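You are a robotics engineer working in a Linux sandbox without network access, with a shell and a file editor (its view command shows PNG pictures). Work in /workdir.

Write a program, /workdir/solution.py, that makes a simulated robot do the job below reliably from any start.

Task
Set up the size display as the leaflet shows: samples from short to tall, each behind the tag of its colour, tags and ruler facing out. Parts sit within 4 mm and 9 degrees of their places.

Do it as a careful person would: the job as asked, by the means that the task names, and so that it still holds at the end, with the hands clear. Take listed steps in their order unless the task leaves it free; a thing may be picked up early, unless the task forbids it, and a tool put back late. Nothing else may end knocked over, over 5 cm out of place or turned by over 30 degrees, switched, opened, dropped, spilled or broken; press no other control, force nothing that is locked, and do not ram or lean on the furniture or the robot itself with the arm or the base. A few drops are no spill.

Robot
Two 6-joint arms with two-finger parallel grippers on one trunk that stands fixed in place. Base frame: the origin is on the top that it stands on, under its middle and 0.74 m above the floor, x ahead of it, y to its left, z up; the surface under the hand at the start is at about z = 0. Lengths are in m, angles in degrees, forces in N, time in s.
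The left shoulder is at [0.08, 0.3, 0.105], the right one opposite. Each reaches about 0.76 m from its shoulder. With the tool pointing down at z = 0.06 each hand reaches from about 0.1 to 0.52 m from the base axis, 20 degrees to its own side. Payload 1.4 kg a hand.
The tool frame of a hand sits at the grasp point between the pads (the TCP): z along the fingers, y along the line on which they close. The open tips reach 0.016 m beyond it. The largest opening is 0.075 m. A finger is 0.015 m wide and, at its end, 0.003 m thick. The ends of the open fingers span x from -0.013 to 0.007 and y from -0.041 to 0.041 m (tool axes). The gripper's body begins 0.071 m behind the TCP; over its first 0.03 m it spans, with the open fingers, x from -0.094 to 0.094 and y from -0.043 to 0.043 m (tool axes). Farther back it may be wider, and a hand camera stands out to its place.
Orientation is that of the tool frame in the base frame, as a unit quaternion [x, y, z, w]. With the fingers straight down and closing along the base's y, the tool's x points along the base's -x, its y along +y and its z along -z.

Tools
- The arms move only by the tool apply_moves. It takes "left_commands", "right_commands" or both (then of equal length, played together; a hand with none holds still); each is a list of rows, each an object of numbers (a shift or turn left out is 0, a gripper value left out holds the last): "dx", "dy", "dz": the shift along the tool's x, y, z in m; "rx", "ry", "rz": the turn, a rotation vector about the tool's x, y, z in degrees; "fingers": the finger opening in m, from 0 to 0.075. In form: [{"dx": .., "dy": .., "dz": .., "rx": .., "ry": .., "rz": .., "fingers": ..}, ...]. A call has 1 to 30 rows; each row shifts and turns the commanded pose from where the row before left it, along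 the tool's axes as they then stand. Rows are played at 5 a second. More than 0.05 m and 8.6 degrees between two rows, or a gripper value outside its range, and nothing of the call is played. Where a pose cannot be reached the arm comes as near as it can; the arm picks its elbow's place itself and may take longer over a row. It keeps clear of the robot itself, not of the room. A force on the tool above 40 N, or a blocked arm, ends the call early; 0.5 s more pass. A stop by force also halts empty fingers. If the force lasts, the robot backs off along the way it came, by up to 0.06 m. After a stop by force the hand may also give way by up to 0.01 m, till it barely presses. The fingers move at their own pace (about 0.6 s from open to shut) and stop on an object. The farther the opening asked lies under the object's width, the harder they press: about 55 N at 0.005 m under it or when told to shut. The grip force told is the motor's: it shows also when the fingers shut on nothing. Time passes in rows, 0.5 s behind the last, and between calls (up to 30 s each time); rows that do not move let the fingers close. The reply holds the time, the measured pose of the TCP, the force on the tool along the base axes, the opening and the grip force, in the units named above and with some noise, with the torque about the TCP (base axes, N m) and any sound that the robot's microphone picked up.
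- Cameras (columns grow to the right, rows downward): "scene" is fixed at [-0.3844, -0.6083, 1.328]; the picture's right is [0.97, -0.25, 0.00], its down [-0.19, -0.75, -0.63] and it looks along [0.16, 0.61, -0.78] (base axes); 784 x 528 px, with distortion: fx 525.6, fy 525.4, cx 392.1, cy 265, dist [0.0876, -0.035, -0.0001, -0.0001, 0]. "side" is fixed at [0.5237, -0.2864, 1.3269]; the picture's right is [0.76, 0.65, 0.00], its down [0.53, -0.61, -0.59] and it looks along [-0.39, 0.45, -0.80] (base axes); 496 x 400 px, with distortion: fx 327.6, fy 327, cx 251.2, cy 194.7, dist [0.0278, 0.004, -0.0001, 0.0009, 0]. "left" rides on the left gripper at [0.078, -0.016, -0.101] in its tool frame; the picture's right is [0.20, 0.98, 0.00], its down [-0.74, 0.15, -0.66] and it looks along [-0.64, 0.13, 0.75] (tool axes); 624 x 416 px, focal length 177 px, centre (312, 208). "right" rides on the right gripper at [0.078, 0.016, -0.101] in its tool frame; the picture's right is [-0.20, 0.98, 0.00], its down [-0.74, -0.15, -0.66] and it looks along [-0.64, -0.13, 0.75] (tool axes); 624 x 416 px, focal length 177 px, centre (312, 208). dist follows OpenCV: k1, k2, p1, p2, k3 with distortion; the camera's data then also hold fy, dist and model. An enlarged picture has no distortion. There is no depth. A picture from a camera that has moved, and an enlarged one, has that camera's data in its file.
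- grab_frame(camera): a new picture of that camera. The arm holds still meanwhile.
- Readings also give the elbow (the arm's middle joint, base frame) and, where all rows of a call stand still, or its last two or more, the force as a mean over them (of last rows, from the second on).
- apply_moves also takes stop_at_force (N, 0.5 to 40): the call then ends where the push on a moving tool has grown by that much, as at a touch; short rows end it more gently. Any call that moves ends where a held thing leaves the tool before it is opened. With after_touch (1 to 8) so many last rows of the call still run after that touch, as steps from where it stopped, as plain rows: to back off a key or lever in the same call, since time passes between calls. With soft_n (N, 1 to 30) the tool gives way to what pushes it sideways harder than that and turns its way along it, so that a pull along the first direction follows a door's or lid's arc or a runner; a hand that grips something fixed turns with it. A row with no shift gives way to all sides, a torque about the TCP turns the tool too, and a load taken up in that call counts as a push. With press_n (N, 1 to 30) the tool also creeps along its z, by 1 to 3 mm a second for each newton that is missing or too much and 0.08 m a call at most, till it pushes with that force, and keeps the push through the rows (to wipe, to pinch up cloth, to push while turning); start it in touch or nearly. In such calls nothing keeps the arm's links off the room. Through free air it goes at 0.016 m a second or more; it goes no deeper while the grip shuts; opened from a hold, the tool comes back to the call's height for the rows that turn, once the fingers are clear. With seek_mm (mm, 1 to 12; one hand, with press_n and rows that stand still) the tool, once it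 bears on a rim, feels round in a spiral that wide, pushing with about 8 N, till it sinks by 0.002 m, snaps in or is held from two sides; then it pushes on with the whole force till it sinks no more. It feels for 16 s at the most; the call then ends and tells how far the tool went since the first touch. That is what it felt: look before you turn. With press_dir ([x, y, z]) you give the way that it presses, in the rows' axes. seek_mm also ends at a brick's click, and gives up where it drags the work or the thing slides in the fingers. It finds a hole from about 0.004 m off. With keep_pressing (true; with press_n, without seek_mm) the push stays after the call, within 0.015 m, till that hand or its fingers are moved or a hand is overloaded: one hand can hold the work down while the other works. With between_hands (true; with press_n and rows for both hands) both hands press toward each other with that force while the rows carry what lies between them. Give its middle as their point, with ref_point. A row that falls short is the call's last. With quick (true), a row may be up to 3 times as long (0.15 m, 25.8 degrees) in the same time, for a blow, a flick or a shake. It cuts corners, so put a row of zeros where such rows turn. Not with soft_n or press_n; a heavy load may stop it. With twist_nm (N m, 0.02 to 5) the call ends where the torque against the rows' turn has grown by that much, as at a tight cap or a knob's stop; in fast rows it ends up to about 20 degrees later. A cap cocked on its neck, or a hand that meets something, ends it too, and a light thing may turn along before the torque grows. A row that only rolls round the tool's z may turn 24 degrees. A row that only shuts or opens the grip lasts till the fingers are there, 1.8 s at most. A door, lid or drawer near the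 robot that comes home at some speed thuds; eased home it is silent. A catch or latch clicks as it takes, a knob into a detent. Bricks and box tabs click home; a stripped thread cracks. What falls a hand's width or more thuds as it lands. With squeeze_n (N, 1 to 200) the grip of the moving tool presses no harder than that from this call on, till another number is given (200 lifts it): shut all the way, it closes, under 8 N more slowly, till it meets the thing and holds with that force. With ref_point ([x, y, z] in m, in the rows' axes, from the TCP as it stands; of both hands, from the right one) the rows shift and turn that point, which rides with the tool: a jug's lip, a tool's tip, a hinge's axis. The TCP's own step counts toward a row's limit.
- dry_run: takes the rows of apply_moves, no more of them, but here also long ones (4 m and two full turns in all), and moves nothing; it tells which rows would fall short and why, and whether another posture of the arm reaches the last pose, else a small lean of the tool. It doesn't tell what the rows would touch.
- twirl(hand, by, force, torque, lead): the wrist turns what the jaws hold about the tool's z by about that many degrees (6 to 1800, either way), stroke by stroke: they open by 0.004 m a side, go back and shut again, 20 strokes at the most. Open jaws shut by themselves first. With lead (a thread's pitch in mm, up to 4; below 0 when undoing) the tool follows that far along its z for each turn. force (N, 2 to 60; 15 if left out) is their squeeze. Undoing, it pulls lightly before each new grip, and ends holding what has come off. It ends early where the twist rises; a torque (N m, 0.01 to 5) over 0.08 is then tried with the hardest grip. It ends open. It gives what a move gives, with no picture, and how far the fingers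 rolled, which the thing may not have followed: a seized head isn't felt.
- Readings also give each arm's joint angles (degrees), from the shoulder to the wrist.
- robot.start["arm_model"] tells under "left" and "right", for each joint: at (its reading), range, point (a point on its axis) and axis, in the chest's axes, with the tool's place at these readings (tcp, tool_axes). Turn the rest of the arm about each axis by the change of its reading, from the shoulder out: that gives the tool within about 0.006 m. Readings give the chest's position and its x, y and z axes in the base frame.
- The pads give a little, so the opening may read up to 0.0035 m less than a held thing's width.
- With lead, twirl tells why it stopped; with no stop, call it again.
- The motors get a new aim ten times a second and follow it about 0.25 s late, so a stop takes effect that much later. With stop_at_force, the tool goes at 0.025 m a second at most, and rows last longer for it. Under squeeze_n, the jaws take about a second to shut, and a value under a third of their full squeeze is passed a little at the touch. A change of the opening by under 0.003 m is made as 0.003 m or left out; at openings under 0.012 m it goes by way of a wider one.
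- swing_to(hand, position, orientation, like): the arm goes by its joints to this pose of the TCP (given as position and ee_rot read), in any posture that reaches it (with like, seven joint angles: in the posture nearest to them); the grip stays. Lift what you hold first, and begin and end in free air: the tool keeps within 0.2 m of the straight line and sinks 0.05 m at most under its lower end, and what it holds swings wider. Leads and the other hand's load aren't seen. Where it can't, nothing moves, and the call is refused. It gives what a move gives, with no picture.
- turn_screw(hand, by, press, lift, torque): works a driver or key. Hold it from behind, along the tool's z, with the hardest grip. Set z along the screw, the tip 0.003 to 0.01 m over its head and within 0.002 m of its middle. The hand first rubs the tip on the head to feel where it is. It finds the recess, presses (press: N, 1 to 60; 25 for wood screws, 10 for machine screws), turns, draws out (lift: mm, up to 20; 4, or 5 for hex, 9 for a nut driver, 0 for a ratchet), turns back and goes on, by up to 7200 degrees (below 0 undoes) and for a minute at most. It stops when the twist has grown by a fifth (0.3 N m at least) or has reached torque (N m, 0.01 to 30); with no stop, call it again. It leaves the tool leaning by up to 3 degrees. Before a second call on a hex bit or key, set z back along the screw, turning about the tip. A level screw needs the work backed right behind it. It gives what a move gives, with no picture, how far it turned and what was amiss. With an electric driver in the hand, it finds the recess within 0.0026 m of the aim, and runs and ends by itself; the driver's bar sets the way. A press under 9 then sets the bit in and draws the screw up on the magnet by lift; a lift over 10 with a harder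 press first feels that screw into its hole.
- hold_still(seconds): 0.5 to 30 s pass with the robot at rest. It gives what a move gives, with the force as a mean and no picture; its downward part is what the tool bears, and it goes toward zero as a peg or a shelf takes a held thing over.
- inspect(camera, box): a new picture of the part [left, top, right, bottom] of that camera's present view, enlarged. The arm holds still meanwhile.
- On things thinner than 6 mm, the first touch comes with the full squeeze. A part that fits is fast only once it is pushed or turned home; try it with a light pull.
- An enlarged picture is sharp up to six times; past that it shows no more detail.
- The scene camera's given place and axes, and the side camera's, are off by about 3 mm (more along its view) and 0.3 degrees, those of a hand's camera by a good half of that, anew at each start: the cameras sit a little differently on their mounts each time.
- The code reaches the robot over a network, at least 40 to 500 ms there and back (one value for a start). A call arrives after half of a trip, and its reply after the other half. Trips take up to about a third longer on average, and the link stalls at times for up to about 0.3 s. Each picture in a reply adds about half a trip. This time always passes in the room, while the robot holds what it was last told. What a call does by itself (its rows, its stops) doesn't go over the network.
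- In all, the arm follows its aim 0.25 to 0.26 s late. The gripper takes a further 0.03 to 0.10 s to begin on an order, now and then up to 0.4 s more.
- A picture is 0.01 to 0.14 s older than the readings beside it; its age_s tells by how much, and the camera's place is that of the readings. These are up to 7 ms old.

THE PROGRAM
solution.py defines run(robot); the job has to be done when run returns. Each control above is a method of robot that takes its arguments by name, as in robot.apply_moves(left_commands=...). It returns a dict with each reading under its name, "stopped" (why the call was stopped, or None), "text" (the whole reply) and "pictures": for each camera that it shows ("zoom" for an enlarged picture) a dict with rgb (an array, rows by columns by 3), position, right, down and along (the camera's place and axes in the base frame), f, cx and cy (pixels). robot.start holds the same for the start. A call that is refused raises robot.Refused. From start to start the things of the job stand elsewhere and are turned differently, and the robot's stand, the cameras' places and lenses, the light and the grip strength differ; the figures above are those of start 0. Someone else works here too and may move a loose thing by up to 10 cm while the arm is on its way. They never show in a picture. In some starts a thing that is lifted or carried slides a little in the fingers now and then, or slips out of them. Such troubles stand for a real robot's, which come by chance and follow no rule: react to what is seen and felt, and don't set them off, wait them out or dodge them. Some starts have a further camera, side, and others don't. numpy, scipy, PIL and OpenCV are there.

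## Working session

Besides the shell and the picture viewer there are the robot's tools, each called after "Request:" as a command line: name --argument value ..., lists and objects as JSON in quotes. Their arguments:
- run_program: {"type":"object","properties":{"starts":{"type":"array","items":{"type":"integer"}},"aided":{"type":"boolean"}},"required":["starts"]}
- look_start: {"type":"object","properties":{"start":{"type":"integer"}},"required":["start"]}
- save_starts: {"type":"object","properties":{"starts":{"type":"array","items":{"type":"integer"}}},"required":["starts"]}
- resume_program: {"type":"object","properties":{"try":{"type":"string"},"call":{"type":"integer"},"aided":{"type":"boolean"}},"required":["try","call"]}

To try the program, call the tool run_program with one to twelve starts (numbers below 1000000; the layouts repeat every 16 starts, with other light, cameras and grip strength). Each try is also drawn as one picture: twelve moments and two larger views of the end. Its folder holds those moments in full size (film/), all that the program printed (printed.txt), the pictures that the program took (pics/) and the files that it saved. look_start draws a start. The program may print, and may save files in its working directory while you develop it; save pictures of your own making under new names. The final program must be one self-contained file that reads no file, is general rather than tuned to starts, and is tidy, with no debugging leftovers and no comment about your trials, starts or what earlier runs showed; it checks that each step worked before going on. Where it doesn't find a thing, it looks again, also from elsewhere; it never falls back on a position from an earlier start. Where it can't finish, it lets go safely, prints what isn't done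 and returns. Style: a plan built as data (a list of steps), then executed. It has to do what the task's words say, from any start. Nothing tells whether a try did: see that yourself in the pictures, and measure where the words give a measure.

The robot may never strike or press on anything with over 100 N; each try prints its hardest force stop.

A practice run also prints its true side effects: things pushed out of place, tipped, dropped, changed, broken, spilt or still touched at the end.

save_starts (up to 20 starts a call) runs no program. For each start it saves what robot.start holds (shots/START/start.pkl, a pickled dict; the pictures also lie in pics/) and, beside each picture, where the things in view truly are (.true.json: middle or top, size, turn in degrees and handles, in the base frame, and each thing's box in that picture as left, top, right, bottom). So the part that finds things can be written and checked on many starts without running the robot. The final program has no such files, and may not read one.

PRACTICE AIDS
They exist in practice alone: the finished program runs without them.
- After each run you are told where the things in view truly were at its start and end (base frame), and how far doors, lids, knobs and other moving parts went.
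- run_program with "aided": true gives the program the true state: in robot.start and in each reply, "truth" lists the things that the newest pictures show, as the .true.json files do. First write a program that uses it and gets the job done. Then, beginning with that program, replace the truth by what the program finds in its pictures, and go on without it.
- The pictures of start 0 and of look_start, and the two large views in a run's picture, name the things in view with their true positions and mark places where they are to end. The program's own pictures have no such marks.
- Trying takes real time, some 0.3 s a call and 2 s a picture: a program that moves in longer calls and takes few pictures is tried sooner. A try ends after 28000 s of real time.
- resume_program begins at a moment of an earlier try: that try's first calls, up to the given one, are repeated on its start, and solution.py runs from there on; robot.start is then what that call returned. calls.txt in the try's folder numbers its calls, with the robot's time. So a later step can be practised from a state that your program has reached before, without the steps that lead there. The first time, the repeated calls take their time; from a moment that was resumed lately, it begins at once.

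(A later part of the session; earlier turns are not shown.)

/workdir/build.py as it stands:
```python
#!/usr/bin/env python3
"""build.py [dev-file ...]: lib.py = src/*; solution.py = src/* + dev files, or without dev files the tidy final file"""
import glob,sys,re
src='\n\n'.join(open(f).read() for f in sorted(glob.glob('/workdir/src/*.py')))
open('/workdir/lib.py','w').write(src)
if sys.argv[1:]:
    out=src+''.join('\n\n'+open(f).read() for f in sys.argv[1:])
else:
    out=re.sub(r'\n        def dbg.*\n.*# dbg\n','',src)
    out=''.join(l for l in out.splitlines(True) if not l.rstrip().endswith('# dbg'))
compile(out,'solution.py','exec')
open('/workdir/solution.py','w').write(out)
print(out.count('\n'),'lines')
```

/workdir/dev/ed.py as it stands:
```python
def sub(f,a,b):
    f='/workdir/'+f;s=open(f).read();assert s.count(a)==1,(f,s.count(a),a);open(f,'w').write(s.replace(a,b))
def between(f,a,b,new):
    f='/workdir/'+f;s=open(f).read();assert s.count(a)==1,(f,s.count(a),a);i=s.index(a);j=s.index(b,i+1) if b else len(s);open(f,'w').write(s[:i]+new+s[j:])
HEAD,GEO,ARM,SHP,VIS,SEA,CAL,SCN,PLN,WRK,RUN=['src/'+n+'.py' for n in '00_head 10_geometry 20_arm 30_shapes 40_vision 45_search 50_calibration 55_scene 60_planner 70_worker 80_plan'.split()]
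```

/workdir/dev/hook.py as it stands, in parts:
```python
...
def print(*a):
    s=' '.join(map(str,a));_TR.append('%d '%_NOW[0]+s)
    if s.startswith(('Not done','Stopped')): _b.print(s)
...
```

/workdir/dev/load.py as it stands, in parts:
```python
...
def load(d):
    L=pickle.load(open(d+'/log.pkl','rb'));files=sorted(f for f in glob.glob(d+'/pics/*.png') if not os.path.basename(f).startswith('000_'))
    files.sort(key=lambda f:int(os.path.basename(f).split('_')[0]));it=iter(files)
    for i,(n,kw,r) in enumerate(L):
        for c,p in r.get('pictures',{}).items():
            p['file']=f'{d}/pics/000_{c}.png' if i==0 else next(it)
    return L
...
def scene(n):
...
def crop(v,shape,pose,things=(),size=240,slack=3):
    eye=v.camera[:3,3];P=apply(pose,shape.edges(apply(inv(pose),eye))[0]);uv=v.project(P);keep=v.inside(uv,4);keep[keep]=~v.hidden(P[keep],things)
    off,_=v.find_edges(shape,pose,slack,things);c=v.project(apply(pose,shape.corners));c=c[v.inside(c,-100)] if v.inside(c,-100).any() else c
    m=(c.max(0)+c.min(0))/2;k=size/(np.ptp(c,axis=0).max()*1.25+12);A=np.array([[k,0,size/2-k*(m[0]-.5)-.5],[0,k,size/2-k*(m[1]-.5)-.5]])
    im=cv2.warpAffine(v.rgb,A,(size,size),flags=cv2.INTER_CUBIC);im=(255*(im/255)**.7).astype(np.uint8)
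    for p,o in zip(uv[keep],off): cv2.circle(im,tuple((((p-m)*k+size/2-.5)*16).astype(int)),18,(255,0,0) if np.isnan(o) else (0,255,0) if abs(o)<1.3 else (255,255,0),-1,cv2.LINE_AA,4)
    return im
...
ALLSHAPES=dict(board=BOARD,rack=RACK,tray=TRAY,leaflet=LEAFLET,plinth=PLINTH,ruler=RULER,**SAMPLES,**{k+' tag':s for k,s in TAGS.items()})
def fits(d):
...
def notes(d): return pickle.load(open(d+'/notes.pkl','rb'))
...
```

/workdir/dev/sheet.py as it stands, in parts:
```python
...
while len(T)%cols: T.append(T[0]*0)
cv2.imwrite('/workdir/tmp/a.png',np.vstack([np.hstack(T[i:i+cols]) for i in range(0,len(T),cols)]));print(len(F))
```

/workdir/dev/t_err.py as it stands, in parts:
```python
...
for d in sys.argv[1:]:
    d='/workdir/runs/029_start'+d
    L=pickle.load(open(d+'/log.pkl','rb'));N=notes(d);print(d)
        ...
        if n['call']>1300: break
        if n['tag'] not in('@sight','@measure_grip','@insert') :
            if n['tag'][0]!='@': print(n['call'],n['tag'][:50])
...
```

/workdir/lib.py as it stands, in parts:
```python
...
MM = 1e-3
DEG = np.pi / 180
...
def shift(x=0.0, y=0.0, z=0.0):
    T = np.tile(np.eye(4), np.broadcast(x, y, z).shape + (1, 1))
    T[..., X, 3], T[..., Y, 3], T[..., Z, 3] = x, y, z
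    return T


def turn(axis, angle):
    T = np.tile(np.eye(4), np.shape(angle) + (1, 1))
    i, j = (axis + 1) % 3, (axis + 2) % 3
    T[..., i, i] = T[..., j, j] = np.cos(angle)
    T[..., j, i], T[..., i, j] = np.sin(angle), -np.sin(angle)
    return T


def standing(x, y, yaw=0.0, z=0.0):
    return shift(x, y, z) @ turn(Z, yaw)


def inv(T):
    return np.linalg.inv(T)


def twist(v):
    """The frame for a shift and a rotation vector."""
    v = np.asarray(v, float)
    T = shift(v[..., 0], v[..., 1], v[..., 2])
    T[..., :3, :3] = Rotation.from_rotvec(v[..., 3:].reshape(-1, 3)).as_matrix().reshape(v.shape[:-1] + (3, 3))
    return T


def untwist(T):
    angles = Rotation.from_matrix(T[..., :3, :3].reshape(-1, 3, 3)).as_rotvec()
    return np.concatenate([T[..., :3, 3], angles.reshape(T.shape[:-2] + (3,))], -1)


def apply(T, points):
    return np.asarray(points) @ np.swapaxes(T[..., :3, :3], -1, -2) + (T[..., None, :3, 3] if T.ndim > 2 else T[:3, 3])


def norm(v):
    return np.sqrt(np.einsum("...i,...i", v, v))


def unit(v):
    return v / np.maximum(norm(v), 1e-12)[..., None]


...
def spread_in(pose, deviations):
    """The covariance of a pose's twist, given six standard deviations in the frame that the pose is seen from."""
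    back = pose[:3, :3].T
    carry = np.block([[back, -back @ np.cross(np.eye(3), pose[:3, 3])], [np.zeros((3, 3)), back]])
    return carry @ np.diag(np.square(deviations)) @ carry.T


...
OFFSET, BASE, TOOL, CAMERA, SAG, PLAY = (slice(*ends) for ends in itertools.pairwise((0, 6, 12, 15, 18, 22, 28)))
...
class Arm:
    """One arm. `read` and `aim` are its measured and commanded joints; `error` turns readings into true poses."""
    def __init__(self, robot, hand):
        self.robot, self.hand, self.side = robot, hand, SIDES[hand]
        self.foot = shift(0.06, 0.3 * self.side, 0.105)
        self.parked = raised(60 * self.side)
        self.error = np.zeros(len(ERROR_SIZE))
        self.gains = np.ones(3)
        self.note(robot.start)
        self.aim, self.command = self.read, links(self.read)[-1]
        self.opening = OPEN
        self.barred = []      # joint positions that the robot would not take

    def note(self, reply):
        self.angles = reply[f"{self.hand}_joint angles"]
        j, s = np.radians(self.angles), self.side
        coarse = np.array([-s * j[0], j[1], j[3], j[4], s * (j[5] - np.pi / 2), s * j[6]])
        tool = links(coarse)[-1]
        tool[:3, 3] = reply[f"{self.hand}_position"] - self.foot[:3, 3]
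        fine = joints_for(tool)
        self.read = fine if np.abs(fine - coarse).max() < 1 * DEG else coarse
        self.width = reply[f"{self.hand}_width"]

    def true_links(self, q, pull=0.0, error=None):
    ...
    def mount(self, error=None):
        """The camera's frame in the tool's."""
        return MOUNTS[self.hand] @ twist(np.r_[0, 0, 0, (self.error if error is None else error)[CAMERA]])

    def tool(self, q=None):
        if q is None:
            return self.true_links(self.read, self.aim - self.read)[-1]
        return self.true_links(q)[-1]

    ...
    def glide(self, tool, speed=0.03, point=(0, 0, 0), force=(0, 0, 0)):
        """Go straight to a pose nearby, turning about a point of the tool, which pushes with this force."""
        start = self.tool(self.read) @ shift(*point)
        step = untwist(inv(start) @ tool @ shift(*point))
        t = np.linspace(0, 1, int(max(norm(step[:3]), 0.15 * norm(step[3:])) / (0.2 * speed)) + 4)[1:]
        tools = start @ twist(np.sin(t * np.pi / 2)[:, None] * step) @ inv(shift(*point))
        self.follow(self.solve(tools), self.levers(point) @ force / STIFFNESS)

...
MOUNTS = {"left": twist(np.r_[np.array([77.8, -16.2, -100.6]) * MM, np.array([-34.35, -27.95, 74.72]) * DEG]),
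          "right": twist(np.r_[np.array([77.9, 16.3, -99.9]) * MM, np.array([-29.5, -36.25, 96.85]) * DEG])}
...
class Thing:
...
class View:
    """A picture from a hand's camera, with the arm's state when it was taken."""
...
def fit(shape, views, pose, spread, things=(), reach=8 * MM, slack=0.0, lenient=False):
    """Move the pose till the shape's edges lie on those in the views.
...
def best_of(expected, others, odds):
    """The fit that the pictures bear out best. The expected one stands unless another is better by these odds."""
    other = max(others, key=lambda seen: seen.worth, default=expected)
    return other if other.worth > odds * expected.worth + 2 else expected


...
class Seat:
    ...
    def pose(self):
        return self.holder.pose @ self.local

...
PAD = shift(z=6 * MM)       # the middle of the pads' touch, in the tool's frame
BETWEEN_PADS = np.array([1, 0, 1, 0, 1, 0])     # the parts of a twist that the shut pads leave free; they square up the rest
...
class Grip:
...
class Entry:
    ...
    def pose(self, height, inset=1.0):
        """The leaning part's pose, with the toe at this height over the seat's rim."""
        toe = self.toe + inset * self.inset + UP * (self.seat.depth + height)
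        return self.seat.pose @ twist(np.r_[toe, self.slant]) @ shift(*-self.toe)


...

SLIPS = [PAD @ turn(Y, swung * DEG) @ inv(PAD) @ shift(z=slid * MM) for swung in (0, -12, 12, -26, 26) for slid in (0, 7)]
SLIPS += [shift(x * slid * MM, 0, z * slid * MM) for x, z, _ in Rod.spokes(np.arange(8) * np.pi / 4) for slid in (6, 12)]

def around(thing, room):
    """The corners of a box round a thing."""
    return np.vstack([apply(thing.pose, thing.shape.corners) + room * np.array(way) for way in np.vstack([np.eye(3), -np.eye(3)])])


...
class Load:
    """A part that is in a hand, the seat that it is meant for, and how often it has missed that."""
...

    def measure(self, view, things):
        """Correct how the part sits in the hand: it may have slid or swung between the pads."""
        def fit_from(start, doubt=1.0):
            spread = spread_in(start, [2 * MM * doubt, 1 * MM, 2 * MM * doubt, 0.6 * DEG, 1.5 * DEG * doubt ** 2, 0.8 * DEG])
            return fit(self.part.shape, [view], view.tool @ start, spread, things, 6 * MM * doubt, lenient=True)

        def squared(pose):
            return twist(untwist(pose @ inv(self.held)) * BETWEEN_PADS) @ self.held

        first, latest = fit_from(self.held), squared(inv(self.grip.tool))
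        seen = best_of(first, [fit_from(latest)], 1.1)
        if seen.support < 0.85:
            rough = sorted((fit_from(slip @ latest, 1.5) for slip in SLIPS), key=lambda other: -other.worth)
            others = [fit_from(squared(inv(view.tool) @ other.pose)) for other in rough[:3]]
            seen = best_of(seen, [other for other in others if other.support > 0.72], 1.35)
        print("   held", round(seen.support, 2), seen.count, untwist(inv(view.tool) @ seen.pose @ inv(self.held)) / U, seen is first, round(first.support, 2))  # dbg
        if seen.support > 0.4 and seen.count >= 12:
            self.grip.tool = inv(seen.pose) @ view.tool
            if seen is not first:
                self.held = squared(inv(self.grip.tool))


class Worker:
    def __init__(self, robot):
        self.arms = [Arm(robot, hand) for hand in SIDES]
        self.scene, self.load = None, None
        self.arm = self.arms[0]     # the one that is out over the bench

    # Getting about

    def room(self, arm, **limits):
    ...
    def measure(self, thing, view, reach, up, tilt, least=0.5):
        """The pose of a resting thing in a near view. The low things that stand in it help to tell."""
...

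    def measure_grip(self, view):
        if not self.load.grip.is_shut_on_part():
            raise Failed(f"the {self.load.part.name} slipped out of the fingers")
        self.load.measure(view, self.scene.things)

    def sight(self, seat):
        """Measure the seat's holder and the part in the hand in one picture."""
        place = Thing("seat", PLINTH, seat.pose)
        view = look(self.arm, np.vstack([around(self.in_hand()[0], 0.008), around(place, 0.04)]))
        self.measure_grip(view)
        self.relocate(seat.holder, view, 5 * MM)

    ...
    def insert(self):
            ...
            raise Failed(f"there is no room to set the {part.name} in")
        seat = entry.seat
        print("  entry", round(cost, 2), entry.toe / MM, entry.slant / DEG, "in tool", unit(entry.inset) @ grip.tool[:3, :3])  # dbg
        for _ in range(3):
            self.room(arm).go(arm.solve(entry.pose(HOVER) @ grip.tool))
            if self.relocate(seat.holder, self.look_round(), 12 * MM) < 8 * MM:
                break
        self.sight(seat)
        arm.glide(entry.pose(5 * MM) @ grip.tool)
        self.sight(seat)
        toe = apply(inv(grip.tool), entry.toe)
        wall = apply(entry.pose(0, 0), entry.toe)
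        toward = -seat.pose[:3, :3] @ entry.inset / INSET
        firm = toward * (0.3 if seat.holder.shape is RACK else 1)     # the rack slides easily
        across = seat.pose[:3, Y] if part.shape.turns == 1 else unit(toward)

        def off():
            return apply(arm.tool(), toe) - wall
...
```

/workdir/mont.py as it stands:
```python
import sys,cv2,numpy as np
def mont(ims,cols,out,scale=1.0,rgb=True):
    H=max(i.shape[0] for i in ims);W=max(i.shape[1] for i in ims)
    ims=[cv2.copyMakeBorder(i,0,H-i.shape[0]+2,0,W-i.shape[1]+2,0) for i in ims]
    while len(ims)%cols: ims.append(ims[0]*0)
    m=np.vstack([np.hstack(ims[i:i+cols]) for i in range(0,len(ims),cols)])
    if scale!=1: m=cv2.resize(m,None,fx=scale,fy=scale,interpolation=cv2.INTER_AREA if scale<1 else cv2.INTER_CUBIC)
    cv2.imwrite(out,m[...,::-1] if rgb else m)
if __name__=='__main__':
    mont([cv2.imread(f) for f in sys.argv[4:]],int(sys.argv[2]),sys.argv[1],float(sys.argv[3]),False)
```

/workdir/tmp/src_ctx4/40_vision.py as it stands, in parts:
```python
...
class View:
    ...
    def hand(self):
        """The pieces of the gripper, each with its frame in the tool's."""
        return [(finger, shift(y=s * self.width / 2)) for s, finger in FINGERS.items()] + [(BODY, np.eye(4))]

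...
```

```bash
cd /workdir/dev; export OMP_NUM_THREADS=1; cat > t_ov.py <<'E'
from load import *
T=[]
for d,calls in (('160',[673,676,804]),('168',[662,750,937,984,1033])):
    F=fits('/workdir/runs/029_start'+d)
    N=notes('/workdir/runs/029_start'+d)
    for c in calls:
        fs=[f for f in F if f['call']==c and f['who']=='fit_from']
        if not fs: fs=[f for f in F if f['call']==c];print(c,[(f['who'],f['count']) for f in fs]);T+=[cv2.resize(fs[0]['make']()[0].rgb,(300,300))]*2;continue
        v,shape,things=fs[0]['make']()
        n=[n for n in N if n['call']==c and n['tag']=='@measure_grip'][0]
        print(d,c,[(round(f['support'],2),f['count']) for f in fs[:2]+fs[-3:]],v.f)
        for P in (fs[0]['start'],n['part'][1]):
            im=crop(v,shape,P,things,300);cv2.putText(im,'%s %d'%(d,c),(5,20),0,.6,(255,0,255),2);T.append(im)
while len(T)%4: T.append(T[0]*0)
cv2.imwrite('/workdir/tmp/a.png',np.vstack([np.hstack(T[i:i+4]) for i in range(0,len(T),4)])[...,::-1])
E
python3 t_ov.py; python3 t_err.py 169 172 173 | grep -v insert | cut -c1-110 | awk 'NR<=110'
```

```text
160 673 [(1.0, 38), (1.0, 38), (1.0, 38), (1.0, 38)] 301.8
160 676 [(0.61, 23), (0.74, 28), (0.76, 28), (0.88, 35), (0.82, 37)] 301.8
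804 [('measure', 0), ('measure', 0), ('measure', 0)]
168 662 [(0.85, 28), (0.85, 28), (0.94, 29), (0.94, 30), (0.97, 31)] 221.8
168 750 [(0.13, 3), (0.13, 3), (0.96, 22), (0.96, 22), (0.96, 22)] 484.5
168 937 [(0.75, 15), (0.8, 16), (1.0, 21), (0.8, 16), (1.0, 21)] 449.1
168 984 [(0.29, 8), (0.25, 7), (0.93, 25), (0.41, 9), (0.5, 10)] 400.3
168 1033 [(0.91, 21), (0.91, 21), (0.91, 21), (0.91, 21)] 511.4
/workdir/runs/029_start169
216 choose
638 0 @measure_grip ruler est-true [-8.2  2.6  6.9] tilt 2 0 foot 7.1 boardz -2.7 tilt 0.9
647 0 @sight ruler est-true [-0.7  1.  -2.3] tilt 13 14 foot -2.9 boardz 1.2 tilt 0.4
650 0 @sight ruler est-true [-1.1  0.8 -2.3] tilt 14 14 foot -2.8 boardz 0.7 tilt 0.3
680 0 @measure_grip key light tag est-true [ 4.   2.7 -0.2] tilt 1 0 foot -0.2 boardz 0.5 tilt 0.3
685 0 @sight key light tag est-true [0.2 0.1 0.2] tilt 12 13 foot -0.2 boardz 0.3 tilt 0.2
688 0 @sight key light tag est-true [-0.1  0.1 -0.3] tilt 13 13 foot 0.2 boardz -0.8 tilt 0.3
717 0 @measure_grip pill capsule tag est-true [-1.6 -0.5  1.7] tilt 1 1 foot 1.6 boardz -0.9 tilt 0.2
722 0 @sight pill capsule tag est-true [-0.2  0.8  0.9] tilt 13 13 foot 1.4 boardz -1.0 tilt 0.3
724 0 @sight pill capsule tag est-true [0.6 0.  0.9] tilt 13 13 foot 0.4 boardz -1.5 tilt 0.5
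755 0 @measure_grip match case tag est-true [ 1.9 -2.   0.6] tilt 0 1 foot 0.6 boardz -0.8 tilt 0.4
760 0 @sight match case tag est-true [ 0.4 -0.7  0.2] tilt 13 13 foot -0.3 boardz -0.9 tilt 0.7
763 0 @sight match case tag est-true [ 0.1 -0.8  1.1] tilt 13 13 foot 0.6 boardz -2.9 tilt 1.0
792 0 @measure_grip monocular tag est-true [-4.1  3.8 -0.5] tilt 1 1 foot 0.3 boardz 0.3 tilt 0.9
797 0 @sight monocular tag est-true [-0.3 -0.3  0.6] tilt 13 13 foot 0.1 boardz -1.5 tilt 0.9
800 0 @sight monocular tag est-true [ 0.5 -0.3  1.3] tilt 13 13 foot 0.8 boardz -2.9 tilt 1.0
846 the penlight's tag did not go in
868 the penlight's tag did not go in
/workdir/runs/029_start172
263 choose
716 0 @measure_grip ruler est-true [ 0.9  0.6 -1.1] tilt 0 0 foot -0.6 boardz 0.7 tilt 0.3
721 0 @sight ruler est-true [ 0.1  1.5 -0.7] tilt 12 13 foot -0.3 boardz 1.1 tilt 0.5
724 0 @sight ruler est-true [-0.8  1.7 -0.3] tilt 13 13 foot 0.1 boardz 0.7 tilt 0.5
745 the ruler did not go in
752 0 @sight ruler est-true [-0.6  1.2 -0.5] tilt 13 13 foot -0.1 boardz 0.4 tilt 0.6
755 0 @sight ruler est-true [-0.5  0.9 -0.2] tilt 13 14 foot -0.7 boardz 0.4 tilt 0.6
766 the ruler did not go in
773 0 @sight ruler est-true [-0.8  1.5 -0.3] tilt 13 13 foot 0.1 boardz 0.5 tilt 0.8
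776 0 @sight ruler est-true [-0.5  1.2 -0.9] tilt 13 13 foot -0.4 boardz 0.8 tilt 0.7
809 0 @measure_grip key light tag est-true [-2.1  1.9  1.1] tilt 1 1 foot 0.9 boardz 0.7 tilt 0.7
814 0 @sight key light tag est-true [0.3 1.2 1.8] tilt 13 13 foot 1.2 boardz -1.4 tilt 0.7
817 0 @sight key light tag est-true [0.2 0.9 1.4] tilt 13 13 foot 0.8 boardz -0.7 tilt 0.8
844 0 @measure_grip pill capsule tag est-true [-0.3  0.1  2.6] tilt 1 0 foot 2.5 boardz -0.6 tilt 0.7
849 0 @sight pill capsule tag est-true [-0.1  0.7  0.6] tilt 13 13 foot 1.2 boardz -0.9 tilt 0.5
852 0 @sight pill capsule tag est-true [-0.5 -0.   0.7] tilt 13 13 foot 1.2 boardz -1.1 tilt 0.5
889 0 @measure_grip match case tag est-true [-2.1 -1.4 -0.4] tilt 1 0 foot -0.5 boardz -0.0 tilt 0.5
894 0 @sight match case tag est-true [-0.7  0.2 -0.8] tilt 12 12 foot -0.3 boardz -0.9 tilt 0.1
897 0 @sight match case tag est-true [-1.2  0.6 -0.7] tilt 12 13 foot -1.1 boardz -0.1 tilt 0.2
940 0 @measure_grip monocular tag est-true [-1.5  0.3 -1.2] tilt 1 1 foot -1.4 boardz -0.9 tilt 0.5
945 0 @sight monocular tag est-true [-0.2  0.4 -0.6] tilt 13 13 foot -0.1 boardz -0.6 tilt 0.4
948 0 @sight monocular tag est-true [ 0.7  0.  -0.5] tilt 14 13 foot -0.2 boardz -0.9 tilt 0.2
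994 the penlight's tag did not go in
/workdir/runs/029_start173
244 choose
662 0 @measure_grip ruler est-true [-1.5  2.8  3.6] tilt 1 0 foot 2.9 boardz -0.5 tilt 0.5
667 0 @sight ruler est-true [ 1.   1.2 -0.7] tilt 12 12 foot -1.3 boardz 1.5 tilt 0.1
670 0 @sight ruler est-true [ 0.9  0.7 -0.5] tilt 13 13 foot -1.0 boardz 0.8 tilt 0.1
702 0 @measure_grip key light tag est-true [ 0.7 -1.1  0.2] tilt 0 0 foot 0.1 boardz 0.6 tilt 0.1
707 0 @sight key light tag est-true [0.3 0.7 1.9] tilt 13 13 foot 1.3 boardz -0.4 tilt 0.2
710 0 @sight key light tag est-true [0.3 0.1 1.5] tilt 13 13 foot 0.9 boardz -0.4 tilt 0.3
738 0 @measure_grip pill capsule tag est-true [-0.6  1.2  4.3] tilt 1 0 foot 4.1 boardz -0.7 tilt 0.3
743 0 @sight pill capsule tag est-true [1.7 0.9 1.7] tilt 12 12 foot 2.3 boardz -1.0 tilt 0.4
746 0 @sight pill capsule tag est-true [1.6 1.2 1.6] tilt 13 13 foot 1.1 boardz -0.9 tilt 0.4
780 0 @measure_grip match case tag est-true [-0.5  1.1  2.9] tilt 1 0 foot 2.9 boardz -0.7 tilt 0.2
785 0 @sight match case tag est-true [-1.6 -0.5  2.8] tilt 13 13 foot 3.2 boardz -1.7 tilt 0.3
788 0 @sight match case tag est-true [-1.8 -0.4  3. ] tilt 13 13 foot 2.4 boardz -2.0 tilt 0.2
815 0 @measure_grip monocular tag est-true [-1.6 -1.   2.2] tilt 1 1 foot 2.1 boardz -1.1 tilt 0.5
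820 0 @sight monocular tag est-true [-0.1 -0.9  0.2] tilt 13 13 foot 0.6 boardz -0.3 tilt 0.3
822 0 @sight monocular tag est-true [-7.5 -1.3  5.4] tilt 13 13 foot 5.9 boardz -1.7 tilt 0.5
832 the left hand did not get to its place
838 0 @sight monocular tag est-true [-6.5 -1.8  5.3] tilt 13 13 foot 4.8 boardz -1.6 tilt 0.5
841 0 @sight monocular tag est-true [-7.1 -1.   5.1] tilt 13 13 foot 4.5 boardz -1.2 tilt 0.5
868 the monocular's tag missed its seat
874 0 @sight monocular tag est-true [-7.  -1.4  4.7] tilt 13 12 foot 4.2 boardz -0.7 tilt 0.5
877 0 @sight monocular tag est-true [-7.7 -2.1  4.7] tilt 13 13 foot 4.2 boardz -0.8 tilt 0.5
900 the monocular's tag missed its seat
909 0 @sight monocular tag est-true [4.9 0.6 5.5] tilt 13 12 foot 5.9 boardz -0.8 tilt 0.5
911 0 @sight monocular tag est-true [5.3 0.7 5.8] tilt 14 13 foot 5.1 boardz -0.8 tilt 0.5
931 the monocular's tag missed its seat
940 0 @sight monocular tag est-true [-4.5 -2.8  7.5] tilt 14 14 foot 7.8 boardz -0.8 tilt 0.5
943 0 @sight monocular tag est-true [-2.3 -0.8  3.9] tilt 13 14 foot 4.3 boardz -0.8 tilt 0.5
970 0 @measure_grip monocular tag est-true [-2.3 -1.6  2.3] tilt 1 1 foot 2.2 boardz -0.8 tilt 0.5
975 0 @sight monocular tag est-true [-1.6 -0.7  1.3] tilt 13 13 foot 1.8 boardz -0.1 tilt 0.4
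977 0 @sight monocular tag est-true [-8.8 -2.4  8. ] tilt 12 13 foot 7.7 boardz -2.0 tilt 0.7
1004 the monocular's tag missed its seat
1010 0 @sight monocular tag est-true [-8.2 -2.3  7.6] tilt 14 14 foot 8.0 boardz -0.4 tilt 0.3
1012 0 @sight monocular tag est-true [-9.2 -2.4  8.2] tilt 13 14 foot 8.6 boardz -1.5 tilt 0.5
1021 the left hand did not get to its place
1023 there is no room to set the monocular's tag in
1024 there is no room to set the monocular's tag in
1024 there is no room to set the monocular's tag in
1024 there is no room to set the monocular's tag in
1024 there is no room to set the monocular's tag in
1024 there is no room to set the monocular's tag in
1082 0 @measure_grip monocular tag est-true [-0.9 -0.4  0.5] tilt 0 0 foot 1.4 boardz -1.5 tilt 0.5
1087 0 @sight monocular tag est-true [-0.9 -0.8  0.6] tilt 12 13 foot 1.1 boardz -1.6 tilt 0.4
1089 0 @sight monocular tag est-true [-1.8 -1.1  0.6] tilt 13 13 foot 1.1 boardz -1.8 tilt 0.6
1098 the monocular's tag did not go in
1105 0 @sight monocular tag est-true [-0.3 -0.2  1.6] tilt 13 13 foot 1.1 boardz -2.1 tilt 0.6
1107 0 @sight monocular tag est-true [-0.6 -0.9  0.7] tilt 13 13 foot 1.2 boardz -1.7 tilt 0.5
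1176 the left hand did not get to its place
1206 the penlight's tag missed its seat
1239 the penlight's tag did not go in
1268 the penlight's tag missed its seat
1270 there is no room to set the penlight's tag in
1271 there is no room to set the penlight's tag in
1272 there is no room to set the penlight's tag in
1272 there is no room to set the penlight's tag in
1273 there is no room to set the penlight's tag in
1274 there is no room to set the penlight's tag in
1274 there is no room to set the penlight's tag in
1274 there is no room to set the penlight's tag in
1274 there is no room to set the penlight's tag in
```

View /workdir/tmp/a.png

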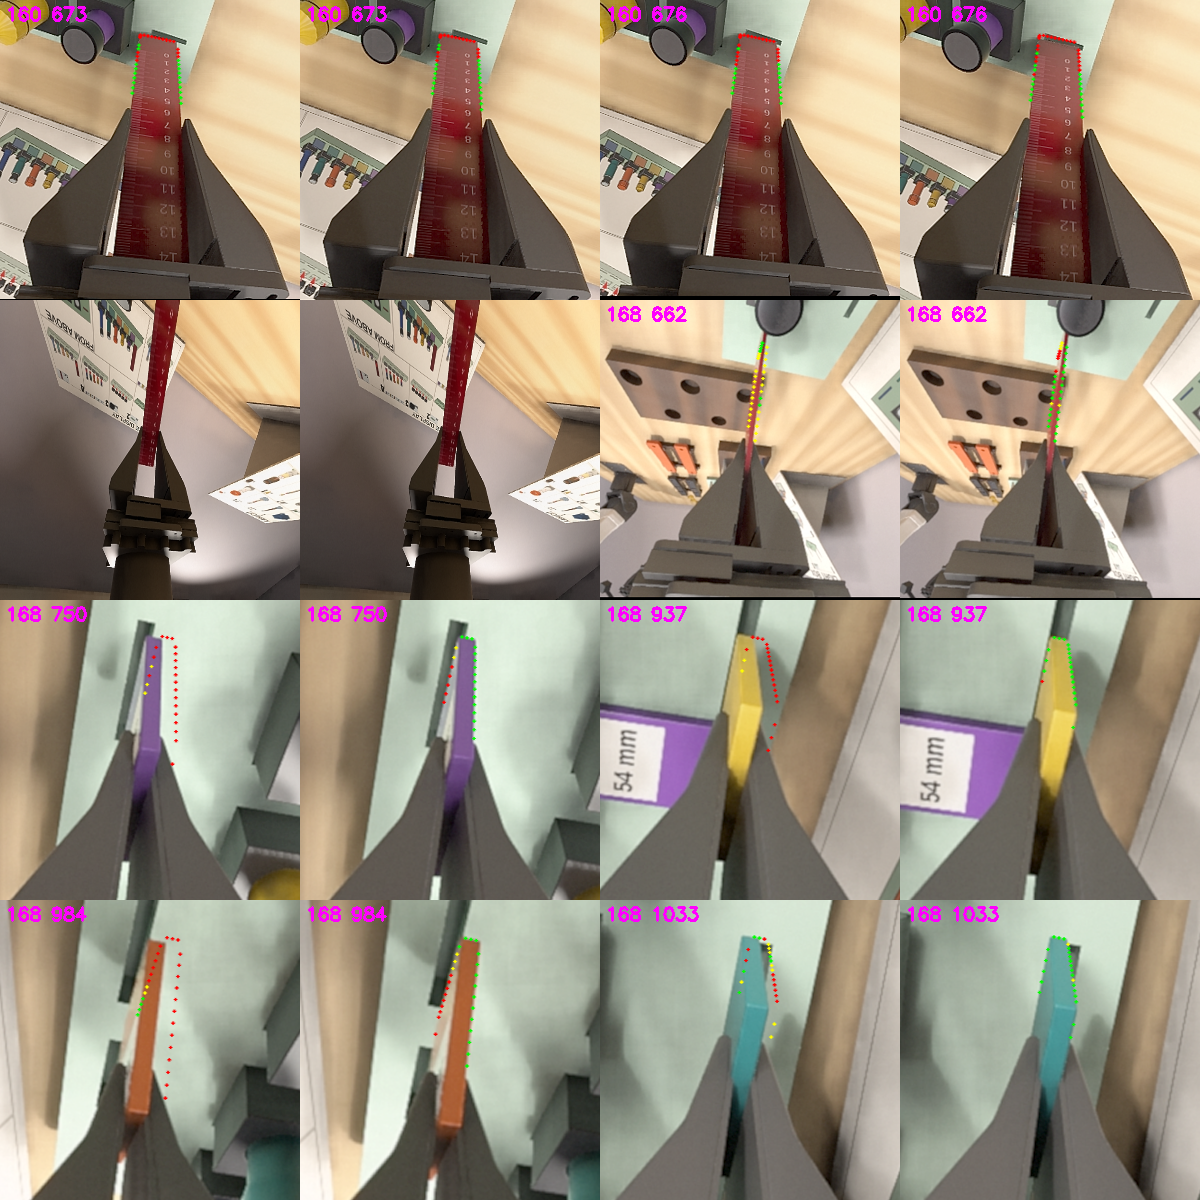

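```bash
cd /workdir; awk '$1>=812 && $1<=832' runs/029_start173/trace.txt | cut -c1-130; awk '$1>=716 && $1<=790' runs/029_start172/trace.txt | grep -v 'see\|held' | cut -c1-130; for s in 168 169 172 173; do grep -h ' held' runs/029_start$s/trace.txt | awk '{gsub(/[\[\]]/," "); printf "%s ", $6}' | cut -c1-420; echo; done
cd dev; export OMP_NUM_THREADS=1; cat > mk_seq.py <<'E'
from load import *
S=[]
for s in ('160','168','169','172','173'):
    d='/workdir/runs/029_start'+s;L=pickle.load(open(d+'/log.pkl','rb'))[:1300];N=[n for n in notes(d) if n['call']<1100];F=[f for f in fits(d) if f['call']<1100 and f['who']=='fit_from']
    takes=[int(l.split()[0]) for l in open(d+'/trace.txt') if ' width ' in l];seqs={}
    for n in N:
        if n['tag']!='@measure_grip' or not n['part']: continue
        c=n['call'];f=[f for f in F if f['call']==c]
        if not f or (s=='160' and c>745): continue
        v,shape,things=f[0]['make']();nm=n['part'][0];T=L[c][2]['truth'];tb=[t for t in T if t['name']=='display board'];true=None
        m=[m for m in N if m['call']==c and m['tag']=='@sight']
        if m and tb and norm((m[0]['part'][4]-m[0]['board'])[:2,3])<.15 and m[0]['part'][4][2,3]>.006:
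            G=m[0]['board']@inv(standing(*tb[0]['centre'][:2],tb[0]['yaw']*DEG));e=apply(n['part'][1],shape.middle)
            cs=[apply(G,np.array(t['centre'])) for t in T if t['name']=={'ruler':'short ruler'}.get(nm,'size tag' if 'tag' in nm else nm)]
            cs=[x for x in cs if norm(x-e)<.025]
            if cs: true=min(cs,key=lambda x:norm(x-e))
        seqs.setdefault(max(t for t in takes if t<=c),[]).append(dict(s=s,c=c,nm=nm,start=inv(v.tool)@f[0]['start'],rgb=v.rgb,f={k:x for k,x in f[0].items() if k!='make'},pic=dict(f=v.f,cx=v.centre[0],cy=v.centre[1]),true=true,old=n['part'][1],R=L[0][2]))
    S+=[q[:5] for q in seqs.values()]
pickle.dump(S,open('/workdir/tmp/seq.pkl','wb'));print(len(S),sum(map(len,S)))
E
time python3 mk_seq.py
```

```text
812    width 3.0999999999999996 4.0
815    held 1.0 27 [ 0.8  2.1 -0.9 -0.2  0.   0.3] True 1.0
815   entry 0.4 [-18.   0.   0.] [  0. -13.   0.] in tool [-0.9 -0.   0.4]
819    see display board 0.78 167 [-1.4  1.2  0.7 -0.   0.3 -0. ] 0
820    held 1.0 26 [ 0.8  2.1 -0.9 -0.2  0.1  0.4] True 1.0
820    see display board 0.81 135 [-0.   0.1  0.1  0.  -0.   0. ] 0
822    held 1.0 20 [ 3.2  1.1 -7.5 -0.4  0.2  0.3] False 0.57
822    see display board 0.75 117 [ 1.7  0.5 -1.4  0.4 -0.3 -0.1] 0
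832 Recovering, as the left hand did not get to its place.
716   entry 0.05 [-14.   0.   0.] [  0. -13.   0.] in tool [-0.8 -0.   0.5]
729      over [ 4.3 -1.1  0.6] [ -0.2 -12.8  -0.1] [-0.2 -0.4  0.3  0.4  0.3  0.3]
730      dip  [ 4.3 -1.4 -0.5] [ -0.4 -12.7  -0.1] [-0.1  1.4  0.3 -0.7  0.2  0.3]
731      dip  [ 5.  -1.7 -1.1] [ -1.  -12.7   0. ] [-0.   1.7  0.8 -1.2  0.2 -0. ]
737      over [4.4 0.4 0.1] [ -0.4 -12.9  -0.2] [-0.4 -0.8  0.6 -0.7 -0.3  0.6]
738      dip  [ 5.3 -0.5 -5.6] [ -1.4 -12.9  -0.1] [-0.2  0.4  0.4 -0.6 -0.3  0.5]
739      wall [ 4.9 -0.9 -5.7] [ -1.4 -12.7  -0.1] [-0.2  0.4  0.3  0.7  1.6  0.3]
740      push [ 4.2 -0.3 -6. ] [ -1.2 -12.6   0. ] [-0.   0.6  0.2  1.2  2.7  0.1]
741      push [ 1.8 -0.1 -6.3] [ -1.3 -12.2   0.2] [0.  0.6 0.3 1.2 3.6 0.1]
743      up   [ 0.8  1.  -1.7] [ 0.3 -0.7  0.8] [-0.4  1.6  0.8 -1.   3.8 -0.1]
745      home [ 1.8  0.7 -2.5] [ 1.1 -1.1  0.6] [-0.5  3.1  3.3 -2.   2.1 -0.9]
745 Recovering, as the ruler did not go in.
747   entry 0.05 [-14.   0.   0.] [  0. -13.   0.] in tool [-0.8 -0.   0.5]
758      over [ 5.1 -0.6  1.8] [  0.1 -13.    0. ] [-0.2  0.6  0.2 -0.2  0.4 -0. ]
759      dip  [ 3.9 -0.6 -5.9] [ -1.  -12.6   0.2] [-0.2  0.7  0.2 -0.2  0.2  0. ]
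760      wall [ 4.3 -1.2 -6.1] [ -1.1 -12.6   0.1] [-0.1  0.7  0.1  0.7  1.4 -0.1]
761      push [ 3.4 -1.3 -6.4] [ -1.2 -12.3   0.1] [0.  0.5 0.4 0.6 2.5 0.1]
762      push [ 1.5 -1.  -6.8] [ -1.3 -12.    0.3] [ 0.   0.4  0.5  0.7  3.5 -0. ]
764      up   [ 1.2  0.1 -1.9] [ 0.4 -0.8  0.8] [-0.4  1.8  0.7 -1.   3.9 -0.2]
766      home [ 1.8 -0.4 -2.6] [ 1.1 -1.1  0.7] [-0.4  3.4  3.1 -1.8  2.1 -1.1]
766 Recovering, as the ruler did not go in.
768   entry 0.05 [-14.   0.   0.] [  0. -13.   0.] in tool [-0.8 -0.   0.5]
780      over [4.5 0.2 0.7] [ -0.  -13.    0.3] [ 0.1 -0.4  0.1  0.   0.3 -0.1]
781      dip  [ 3.5  0.8 -4.6] [ -0.7 -12.8   0.3] [ 0.   0.5  0.  -0.4  0.2  0.2]
782      wall [ 3.3  0.2 -6.1] [ -1.  -12.7   0.4] [0.  0.3 0.  0.7 1.3 0.1]
783      push [ 1.3  0.2 -6.4] [ -0.9 -12.2   0.4] [0.2 0.3 0.1 0.7 2.1 0.1]
785      up   [ -2.6   1.  -12.7] [-0.1  0.4  0.3] [-0.2  0.6 -0.6  0.3  2.9  0.4]
787      home [ -1.1  -1.3 -21. ] [-0.4  0.4 -0.2] [-0.1 -0.1  1.6 -0.3  0.1 -0.3]
-2.7 -2.6 -2.6 -2.8 -2.8 -2.8 -2.8 -2.8 -2.9 -2.8 -2.8 -2.8 -2.8 -2.8 -2.9 -2.8 -2.8 -2.8 -2.8 -0.1 -0.9 -1.1 -1.1 -1.7 -2. 0. -1.1 -1.1 -1.7 -1.7 -1.8 -2.8 -2.7 -2.7 -1.3 -1.2 -1.1 -1.2 -1.8 -1.8 -1.6 -2.7 -2. -1.9 -1.8 -1.6 -1.7 -2.6 -1.8 -1.7 -2.8 -1.5 -1.5 -1.8 -1.5 -1.5 -1.5 -1.6 -2.7 -0.2 -0.1 

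-1.3 -1.3 -1.3 -1.3 -1.5 -1.5 -1.2 -1.2 -1.2 -1.4 -1.3 -1.2 -1.3 -1.2 -1.3 -0.1 -0.3 -0.3 -1.4 -1.1 -1.1 -1.3 -1.1 -1.1 -1.1 -1.5 -1.5 -1.3 -1.2 -1.2 -1.3 -1.2 -1.1 -1.3 -1.3 -1.4 -1.5 -1.4 -1.4 -1.3 -1.3 -1.2 -1.4 -1.3 -1.4 -1.4 -1.5 -1.4 -1.4 -1.4 -1.4 -1.5 

0.6 0.7 0.7 0.8 0.8 0.8 0.7 0.7 0.7 0.6 0.7 0.6 0.7 0.7 0.8 -0.1 0.1 0.1 0.5 0.4 0.4 -0.2 0.3 0.3 0.3 0.3 0.3 0.4 0.3 0.4 0.6 0.5 0.5 0.5 0.5 0.5 0.6 0.6 0.6 0.5 0.6 0.6 0.6 0.3 0.3 0.3 0.5 0.4 0.4 0.4 0.5 0.4 0.4 0.4 

2.3 2.4 2.3 2.3 2.1 2.2 2.4 2.3 2.3 2.3 2.4 2.4 2.4 2.3 2.2 1. 1.1 1.3 1.3 1.9 1.9 1.4 1.6 1.5 2.3 1.8 1.8 2.1 2. 2. 2.1 1.8 1.9 2.1 2. 1.9 2. 1.9 1.9 2.1 2. 2. 2.1 2.1 1.1 1.1 1.2 1. 1.1 1.2 1.1 1.1 1.6 2. 1.8 0.9 0.8 0.8 2.3 2.2 2.1 2.2 2.2 1.1 1. 1. 1. 1. 1. 0.9 1. 0.9 1.1 0.9 0.9 0.9 0.7 0.9 0.9 0.9 0.9 -0.5 -0.5 0.9 0.8 0.8 0.8 0.8 0.8 0.7 0.8 0.9 -0.6 -0.9 0.8 0.6 0.5 0.7 0.6 0.4 1.8 1.7 

77 250
real	0m11.231s
user	0m9.893s
sys	0m1.191s
```

```bash
cd /workdir/dev; export OMP_NUM_THREADS=1; cat > e20.py <<'E'
from ed import *
sub(ARM,"""        self.gains = np.ones(3)
""","""        self.gains = np.ones(3)
        self.midline = 0.0      # how far the middle between the pads lies from where the camera's mount puts it
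""")
sub(ARM,"""        self.width = reply[f"{self.hand}_width"]
""","""        self.width, self.clock = reply[f"{self.hand}_width"], reply["clock"]
""")
sub(ARM,"""        return MOUNTS[self.hand] @ twist(np.r_[0, 0, 0, (self.error if error is None else error)[CAMERA]])
""","""        return shift(y=-self.midline) @ MOUNTS[self.hand] @ twist(np.r_[0, 0, 0, (self.error if error is None else error)[CAMERA]])

    def recentre(self, aside):
        \"\"\"Move the tool's frame along its y, to where the pads are seen to meet; the camera stays where it is.\"\"\"
        self.midline += aside
        self.error[TOOL][Y] += aside
""")
between(WRK,"SLIPS = [PAD","def around","""SWINGS = [PAD @ turn(Y, swung * DEG) @ inv(PAD) for swung in (0, -12, 12, -26, 26)]


""")
between(WRK,"    def measure(self, view, things):","class Worker","""    def measure(self, view, things, carried=True):
        \"\"\"Correct how the part sits in the hand. If it has been carried, it may have slid down or swung between the pads.\"\"\"
        def fit_from(start, doubt=1.0):
            spread = spread_in(start, [1.5 * MM * doubt, 1 * MM, 1.5 * MM * doubt, 0.6 * DEG, 1.5 * DEG * doubt ** 2, 0.8 * DEG])
            return fit(self.part.shape, [view], view.tool @ start, spread, things, (5 if carried else 3) * MM * doubt, lenient=True)

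        def squared(pose):
            return twist(untwist(pose @ inv(self.held)) * (BETWEEN_PADS + np.eye(6)[Y])) @ self.held

        latest = squared(inv(self.grip.tool))
        seen = first = best_of(fit_from(self.held), [fit_from(latest)], 1.1)
        if carried and seen.support < 0.85 and not self.grip.arm.midline:
            seen = best_of(seen, [fit_from(shift(y=aside * MM) @ latest) for aside in (-3, 3)], 1.1)
        if carried and seen.support < 0.85:
            down = unit(-view.tool[Z, :3] * [1, 0, 1])
            rough = sorted((fit_from(shift(*down * slid * MM) @ swing @ latest, 1.6) for swing in SWINGS for slid in (0, 6, 12)),
                           key=lambda other: -other.worth)
            others = [fit_from(squared(inv(view.tool) @ other.pose)) for other in rough[:3]]
            seen = best_of(seen, [other for other in others if other.support > 0.72
                                  and (inv(view.tool) @ other.pose @ inv(latest))[:3, 3] @ down > -2.5 * MM], 1.35)
        print("   held", round(seen.support, 2), seen.count, untwist(inv(view.tool) @ seen.pose @ inv(self.held)) / U, seen is first, round(first.support, 2))  # dbg
        if seen.support > (0.4 if carried else 0.75) and seen.count >= 12:
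            self.grip.tool = inv(seen.pose) @ view.tool
            if self.part.shape.turns != 1 and seen.support > 0.8:
                aside = (inv(self.grip.tool) @ inv(self.held))[Y, 3]
                self.grip.arm.recentre(aside)
                self.grip.tool = self.grip.tool @ shift(y=aside)
            if seen is not first:
                self.held = squared(inv(self.grip.tool))


""")
sub(WRK,"""    def measure_grip(self, view):""","""    def measure_grip(self, view, carried=True):""")
sub(WRK,"self.load.measure(view, self.scene.things)","self.load.measure(view, self.scene.things, carried)")
sub(WRK,"def sight(self, seat):","def sight(self, seat, carried=True):")
sub(WRK,"""        self.measure_grip(view)
""","""        self.measure_grip(view, carried)
""")
sub(WRK,"""        arm.glide(entry.pose(5 * MM) @ grip.tool)
        self.sight(seat)""","""        arm.glide(entry.pose(5 * MM) @ grip.tool)
        self.sight(seat, carried=False)""")
E
python3 e20.py; cd ..; python3 build.py; cd dev; cat > t_seq.py <<'E'
from load import *
import lib
out=[];lib.print=lambda *a:out.append(a)
np.set_printoptions(precision=1,suppress=True,linewidth=170)
S=pickle.load(open('/workdir/tmp/seq.pkl','rb'));mid={};slip=float(sys.argv[1])*MM;learn=len(sys.argv)<3;E=[]
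for q in S:
    ld=None;row=''
    thin=ALLSHAPES[q[0]['nm']].turns==1
    for k,m in enumerate(q):
        f=m['f']
        class R: start=m['R']
        a=Arm(R,f['hand']);a.error=f['error'].copy();a.gains=f['gains'];a.read=f['q'];a.aim=f['q']+f['pull'];a.width=f['width'];key=(m['s'],a.hand)
        if learn or ld is not None and not thin: a.recentre(mid.get(key,0))
        v=View(a,dict(m['pic'],rgb=m['rgb']));shape=ALLSHAPES[m['nm']];things=[Thing(n,ALLSHAPES[n],P) for n,P in f['things']]
        if ld is None:
            h=m['start'];ld=Load(Thing(m['nm'],shape),Grip(a,inv(h),0),None,h)
        if k==1 and slip:
            up=shift(*unit(v.tool[2,:3]*[1,0,1])*slip);ld.held=up@ld.held;ld.grip.tool=inv(up@inv(ld.grip.tool))
        ld.grip.arm=a;ld.measure(v,things,k==0 or k%2==1);mid[key]=a.midline if learn or not thin else mid.get(key,0)
        if m['true'] is not None and k:
            e=apply(a.tool()@inv(ld.grip.tool),shape.middle)-m['true'];o=apply(m['old'],shape.middle)-m['true']
            row+=' | %d %.2f%s %.0f,%.0f (%.0f)'%(m['c'],out[-1][1],'' if out[-1][4] else '*',norm(e[:2])/MM,e[2]/MM,norm(o)/MM)
            if k%2==0: E.append((thin,norm(e)/MM,norm(o)/MM))
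    if thin and row or '*' in row and not slip: print(q[0]['s'],q[0]['nm'][:9],row)
E=np.array(E)
for t in (0,1): print(t,np.percentile(E[E[:,0]==t,1],[50,90,100]),np.percentile(E[E[:,0]==t,2],[50,90,100]))
print({k:round(v/MM,1) for k,v in mid.items()})
E
(python3 t_seq.py 0 > ../tmp/s0.txt 2>&1 &  python3 t_seq.py 6 > ../tmp/s6.txt 2>&1; wait); cat ../tmp/s0.txt ../tmp/s6.txt
```

```text
2182 lines
160 plinth  | 282 0.94* 1,-1 (1) | 284 0.93 1,-1 (1)
160 ruler  | 673 1.00 2,-2 (2) | 676 1.00 1,-1 (8) | 694 1.00 1,-1 (11) | 696 0.97 1,-1 (11)
168 ruler  | 662 0.90 3,-0 (14) | 665 0.92 3,-0 (14) | 682 0.91 3,-0 (14) | 685 0.88 3,-0 (12)
168 key light  | 750 0.96 2,-1 (11) | 752 0.91 2,-2 (12)
168 key light  | 832 0.96 2,-2 (16) | 835 1.00 2,-1 (15)
168 pill caps  | 937 1.00 1,0 (10) | 939 1.00 1,0 (10)
168 match cas  | 984 0.89 1,-0 (15) | 986 0.95 1,-1 (16)
168 monocular  | 1033 0.92 0,-1 (13) | 1036 1.00 0,-0 (12) | 1053 0.96 0,-1 (13) | 1056 1.00 1,-1 (13)
169 ruler  | 647 0.95 3,-1 (3) | 650 0.94 3,-1 (3)
169 key light  | 685 1.00 0,1 (0) | 688 1.00 0,0 (0)
169 pill caps  | 722 1.00 1,1 (1) | 724 1.00 1,1 (1)
169 match cas  | 760 0.93 1,1 (1) | 763 0.96 1,2 (1)
169 monocular  | 797 1.00 0,1 (1) | 800 1.00 1,2 (1)
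172 ruler  | 721 0.84 2,-1 (2) | 724 0.89 2,-0 (2) | 752 0.93 1,-1 (1) | 755 0.89 1,-0 (1)
172 key light  | 814 1.00 1,2 (2) | 817 1.00 1,1 (2)
172 pill caps  | 849 0.96 1,0 (1) | 852 1.00 0,0 (1)
172 match cas  | 894 0.92 1,-1 (1) | 897 1.00 1,-1 (2)
172 monocular  | 945 1.00 0,-0 (1) | 948 1.00 1,-0 (1)
173 ruler  | 667 1.00 1,-0 (2) | 670 1.00 0,-0 (1)
173 key light  | 707 0.96 1,1 (2) | 710 0.96 1,0 (2)
173 pill caps  | 743 1.00 1,1 (3) | 746 1.00 1,1 (3)
173 match cas  | 785 1.00 1,2 (3) | 788 1.00 1,2 (3)
173 monocular  | 820 1.00 1,-0 (1) | 822 1.00 1,1 (9) | 838 1.00 1,1 (9) | 841 1.00 0,1 (9)
173 monocular  | 975 0.92 1,-0 (2) | 977 1.00 2,2 (12) | 1010 1.00 1,1 (11) | 1012 0.94 2,0 (13)
173 monocular  | 1087 0.92 1,-0 (1) | 1089 0.95 1,0 (2)
0 [1.4 2.6 3.7] [1.4 3.1 4.9]
1 [1.5 2.5 3.4] [ 3.  12.8 15.6]
{('160', 'left'): np.float64(0.6), ('168', 'left'): np.float64(-3.0), ('169', 'left'): np.float64(-1.3), ('172', 'left'): np.float64(0.5), ('172', 'right'): np.float64(0.4), ('173', 'left'): np.float64(2.1)}
160 ruler  | 673 0.92 2,4 (2) | 676 0.81 2,4 (8) | 694 0.97 2,4 (11) | 696 0.97 2,3 (11)
168 ruler  | 662 0.93 3,6 (14) | 665 0.93 3,6 (14) | 682 0.90 3,6 (14) | 685 0.88 3,6 (12)
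168 key light  | 750 0.96 3,4 (11) | 752 0.92 2,4 (12)
168 key light  | 832 0.96* 2,-2 (16) | 835 1.00 2,-1 (15)
168 pill caps  | 937 1.00* 1,-0 (10) | 939 1.00 1,-0 (10)
168 match cas  | 984 0.85 2,5 (15) | 986 0.89 2,4 (16)
168 monocular  | 1033 0.96* 0,-2 (13) | 1036 1.00 0,-1 (12) | 1053 0.96 0,-1 (13) | 1056 1.00 1,-1 (13)
169 ruler  | 647 0.97 4,5 (3) | 650 0.88 3,5 (3)
169 key light  | 685 1.00* 0,1 (0) | 688 1.00 0,0 (0)
169 pill caps  | 722 0.96* 1,1 (1) | 724 0.91 1,1 (1)
169 match cas  | 760 0.93* 1,0 (1) | 763 0.96 1,1 (1)
169 monocular  | 797 0.88 1,7 (1) | 800 0.96 3,7 (1)
172 ruler  | 721 0.85* 3,-6 (2) | 724 0.91 2,-5 (2) | 752 0.93 2,-5 (1) | 755 0.87 2,-5 (1)
172 key light  | 814 0.91 1,7 (2) | 817 0.96 1,7 (2)
172 pill caps  | 849 1.00* 3,-4 (1) | 852 1.00 2,-4 (1)
172 match cas  | 894 0.92* 0,-1 (1) | 897 1.00 1,-0 (2)
172 monocular  | 945 1.00* 0,-1 (1) | 948 0.96 1,-1 (1)
173 ruler  | 667 0.97 1,5 (2) | 670 0.97 0,5 (1)
173 key light  | 707 0.96* 1,1 (2) | 710 0.96 1,0 (2)
173 pill caps  | 743 0.95* 1,1 (3) | 746 0.95 1,1 (3)
173 match cas  | 785 1.00* 1,2 (3) | 788 1.00 1,2 (3)
173 monocular  | 820 1.00* 1,-0 (1) | 822 1.00 1,1 (9) | 838 1.00 1,1 (9) | 841 1.00 0,0 (9)
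173 monocular  | 975 0.96* 0,0 (2) | 977 0.95 2,2 (12) | 1010 0.95 1,1 (11) | 1012 0.83 1,1 (13)
173 monocular  | 1087 0.92* 1,-0 (1) | 1089 0.95 1,-0 (2)
0 [1.4 4.1 6.2] [1.4 3.1 4.9]
1 [2.1 6.4 7.3] [ 3.  12.8 15.6]
{('160', 'left'): np.float64(0.4), ('168', 'left'): np.float64(-3.0), ('169', 'left'): np.float64(-1.4), ('172', 'left'): np.float64(0.4), ('172', 'right'): np.float64(0.4), ('173', 'left'): np.float64(2.1)}
```

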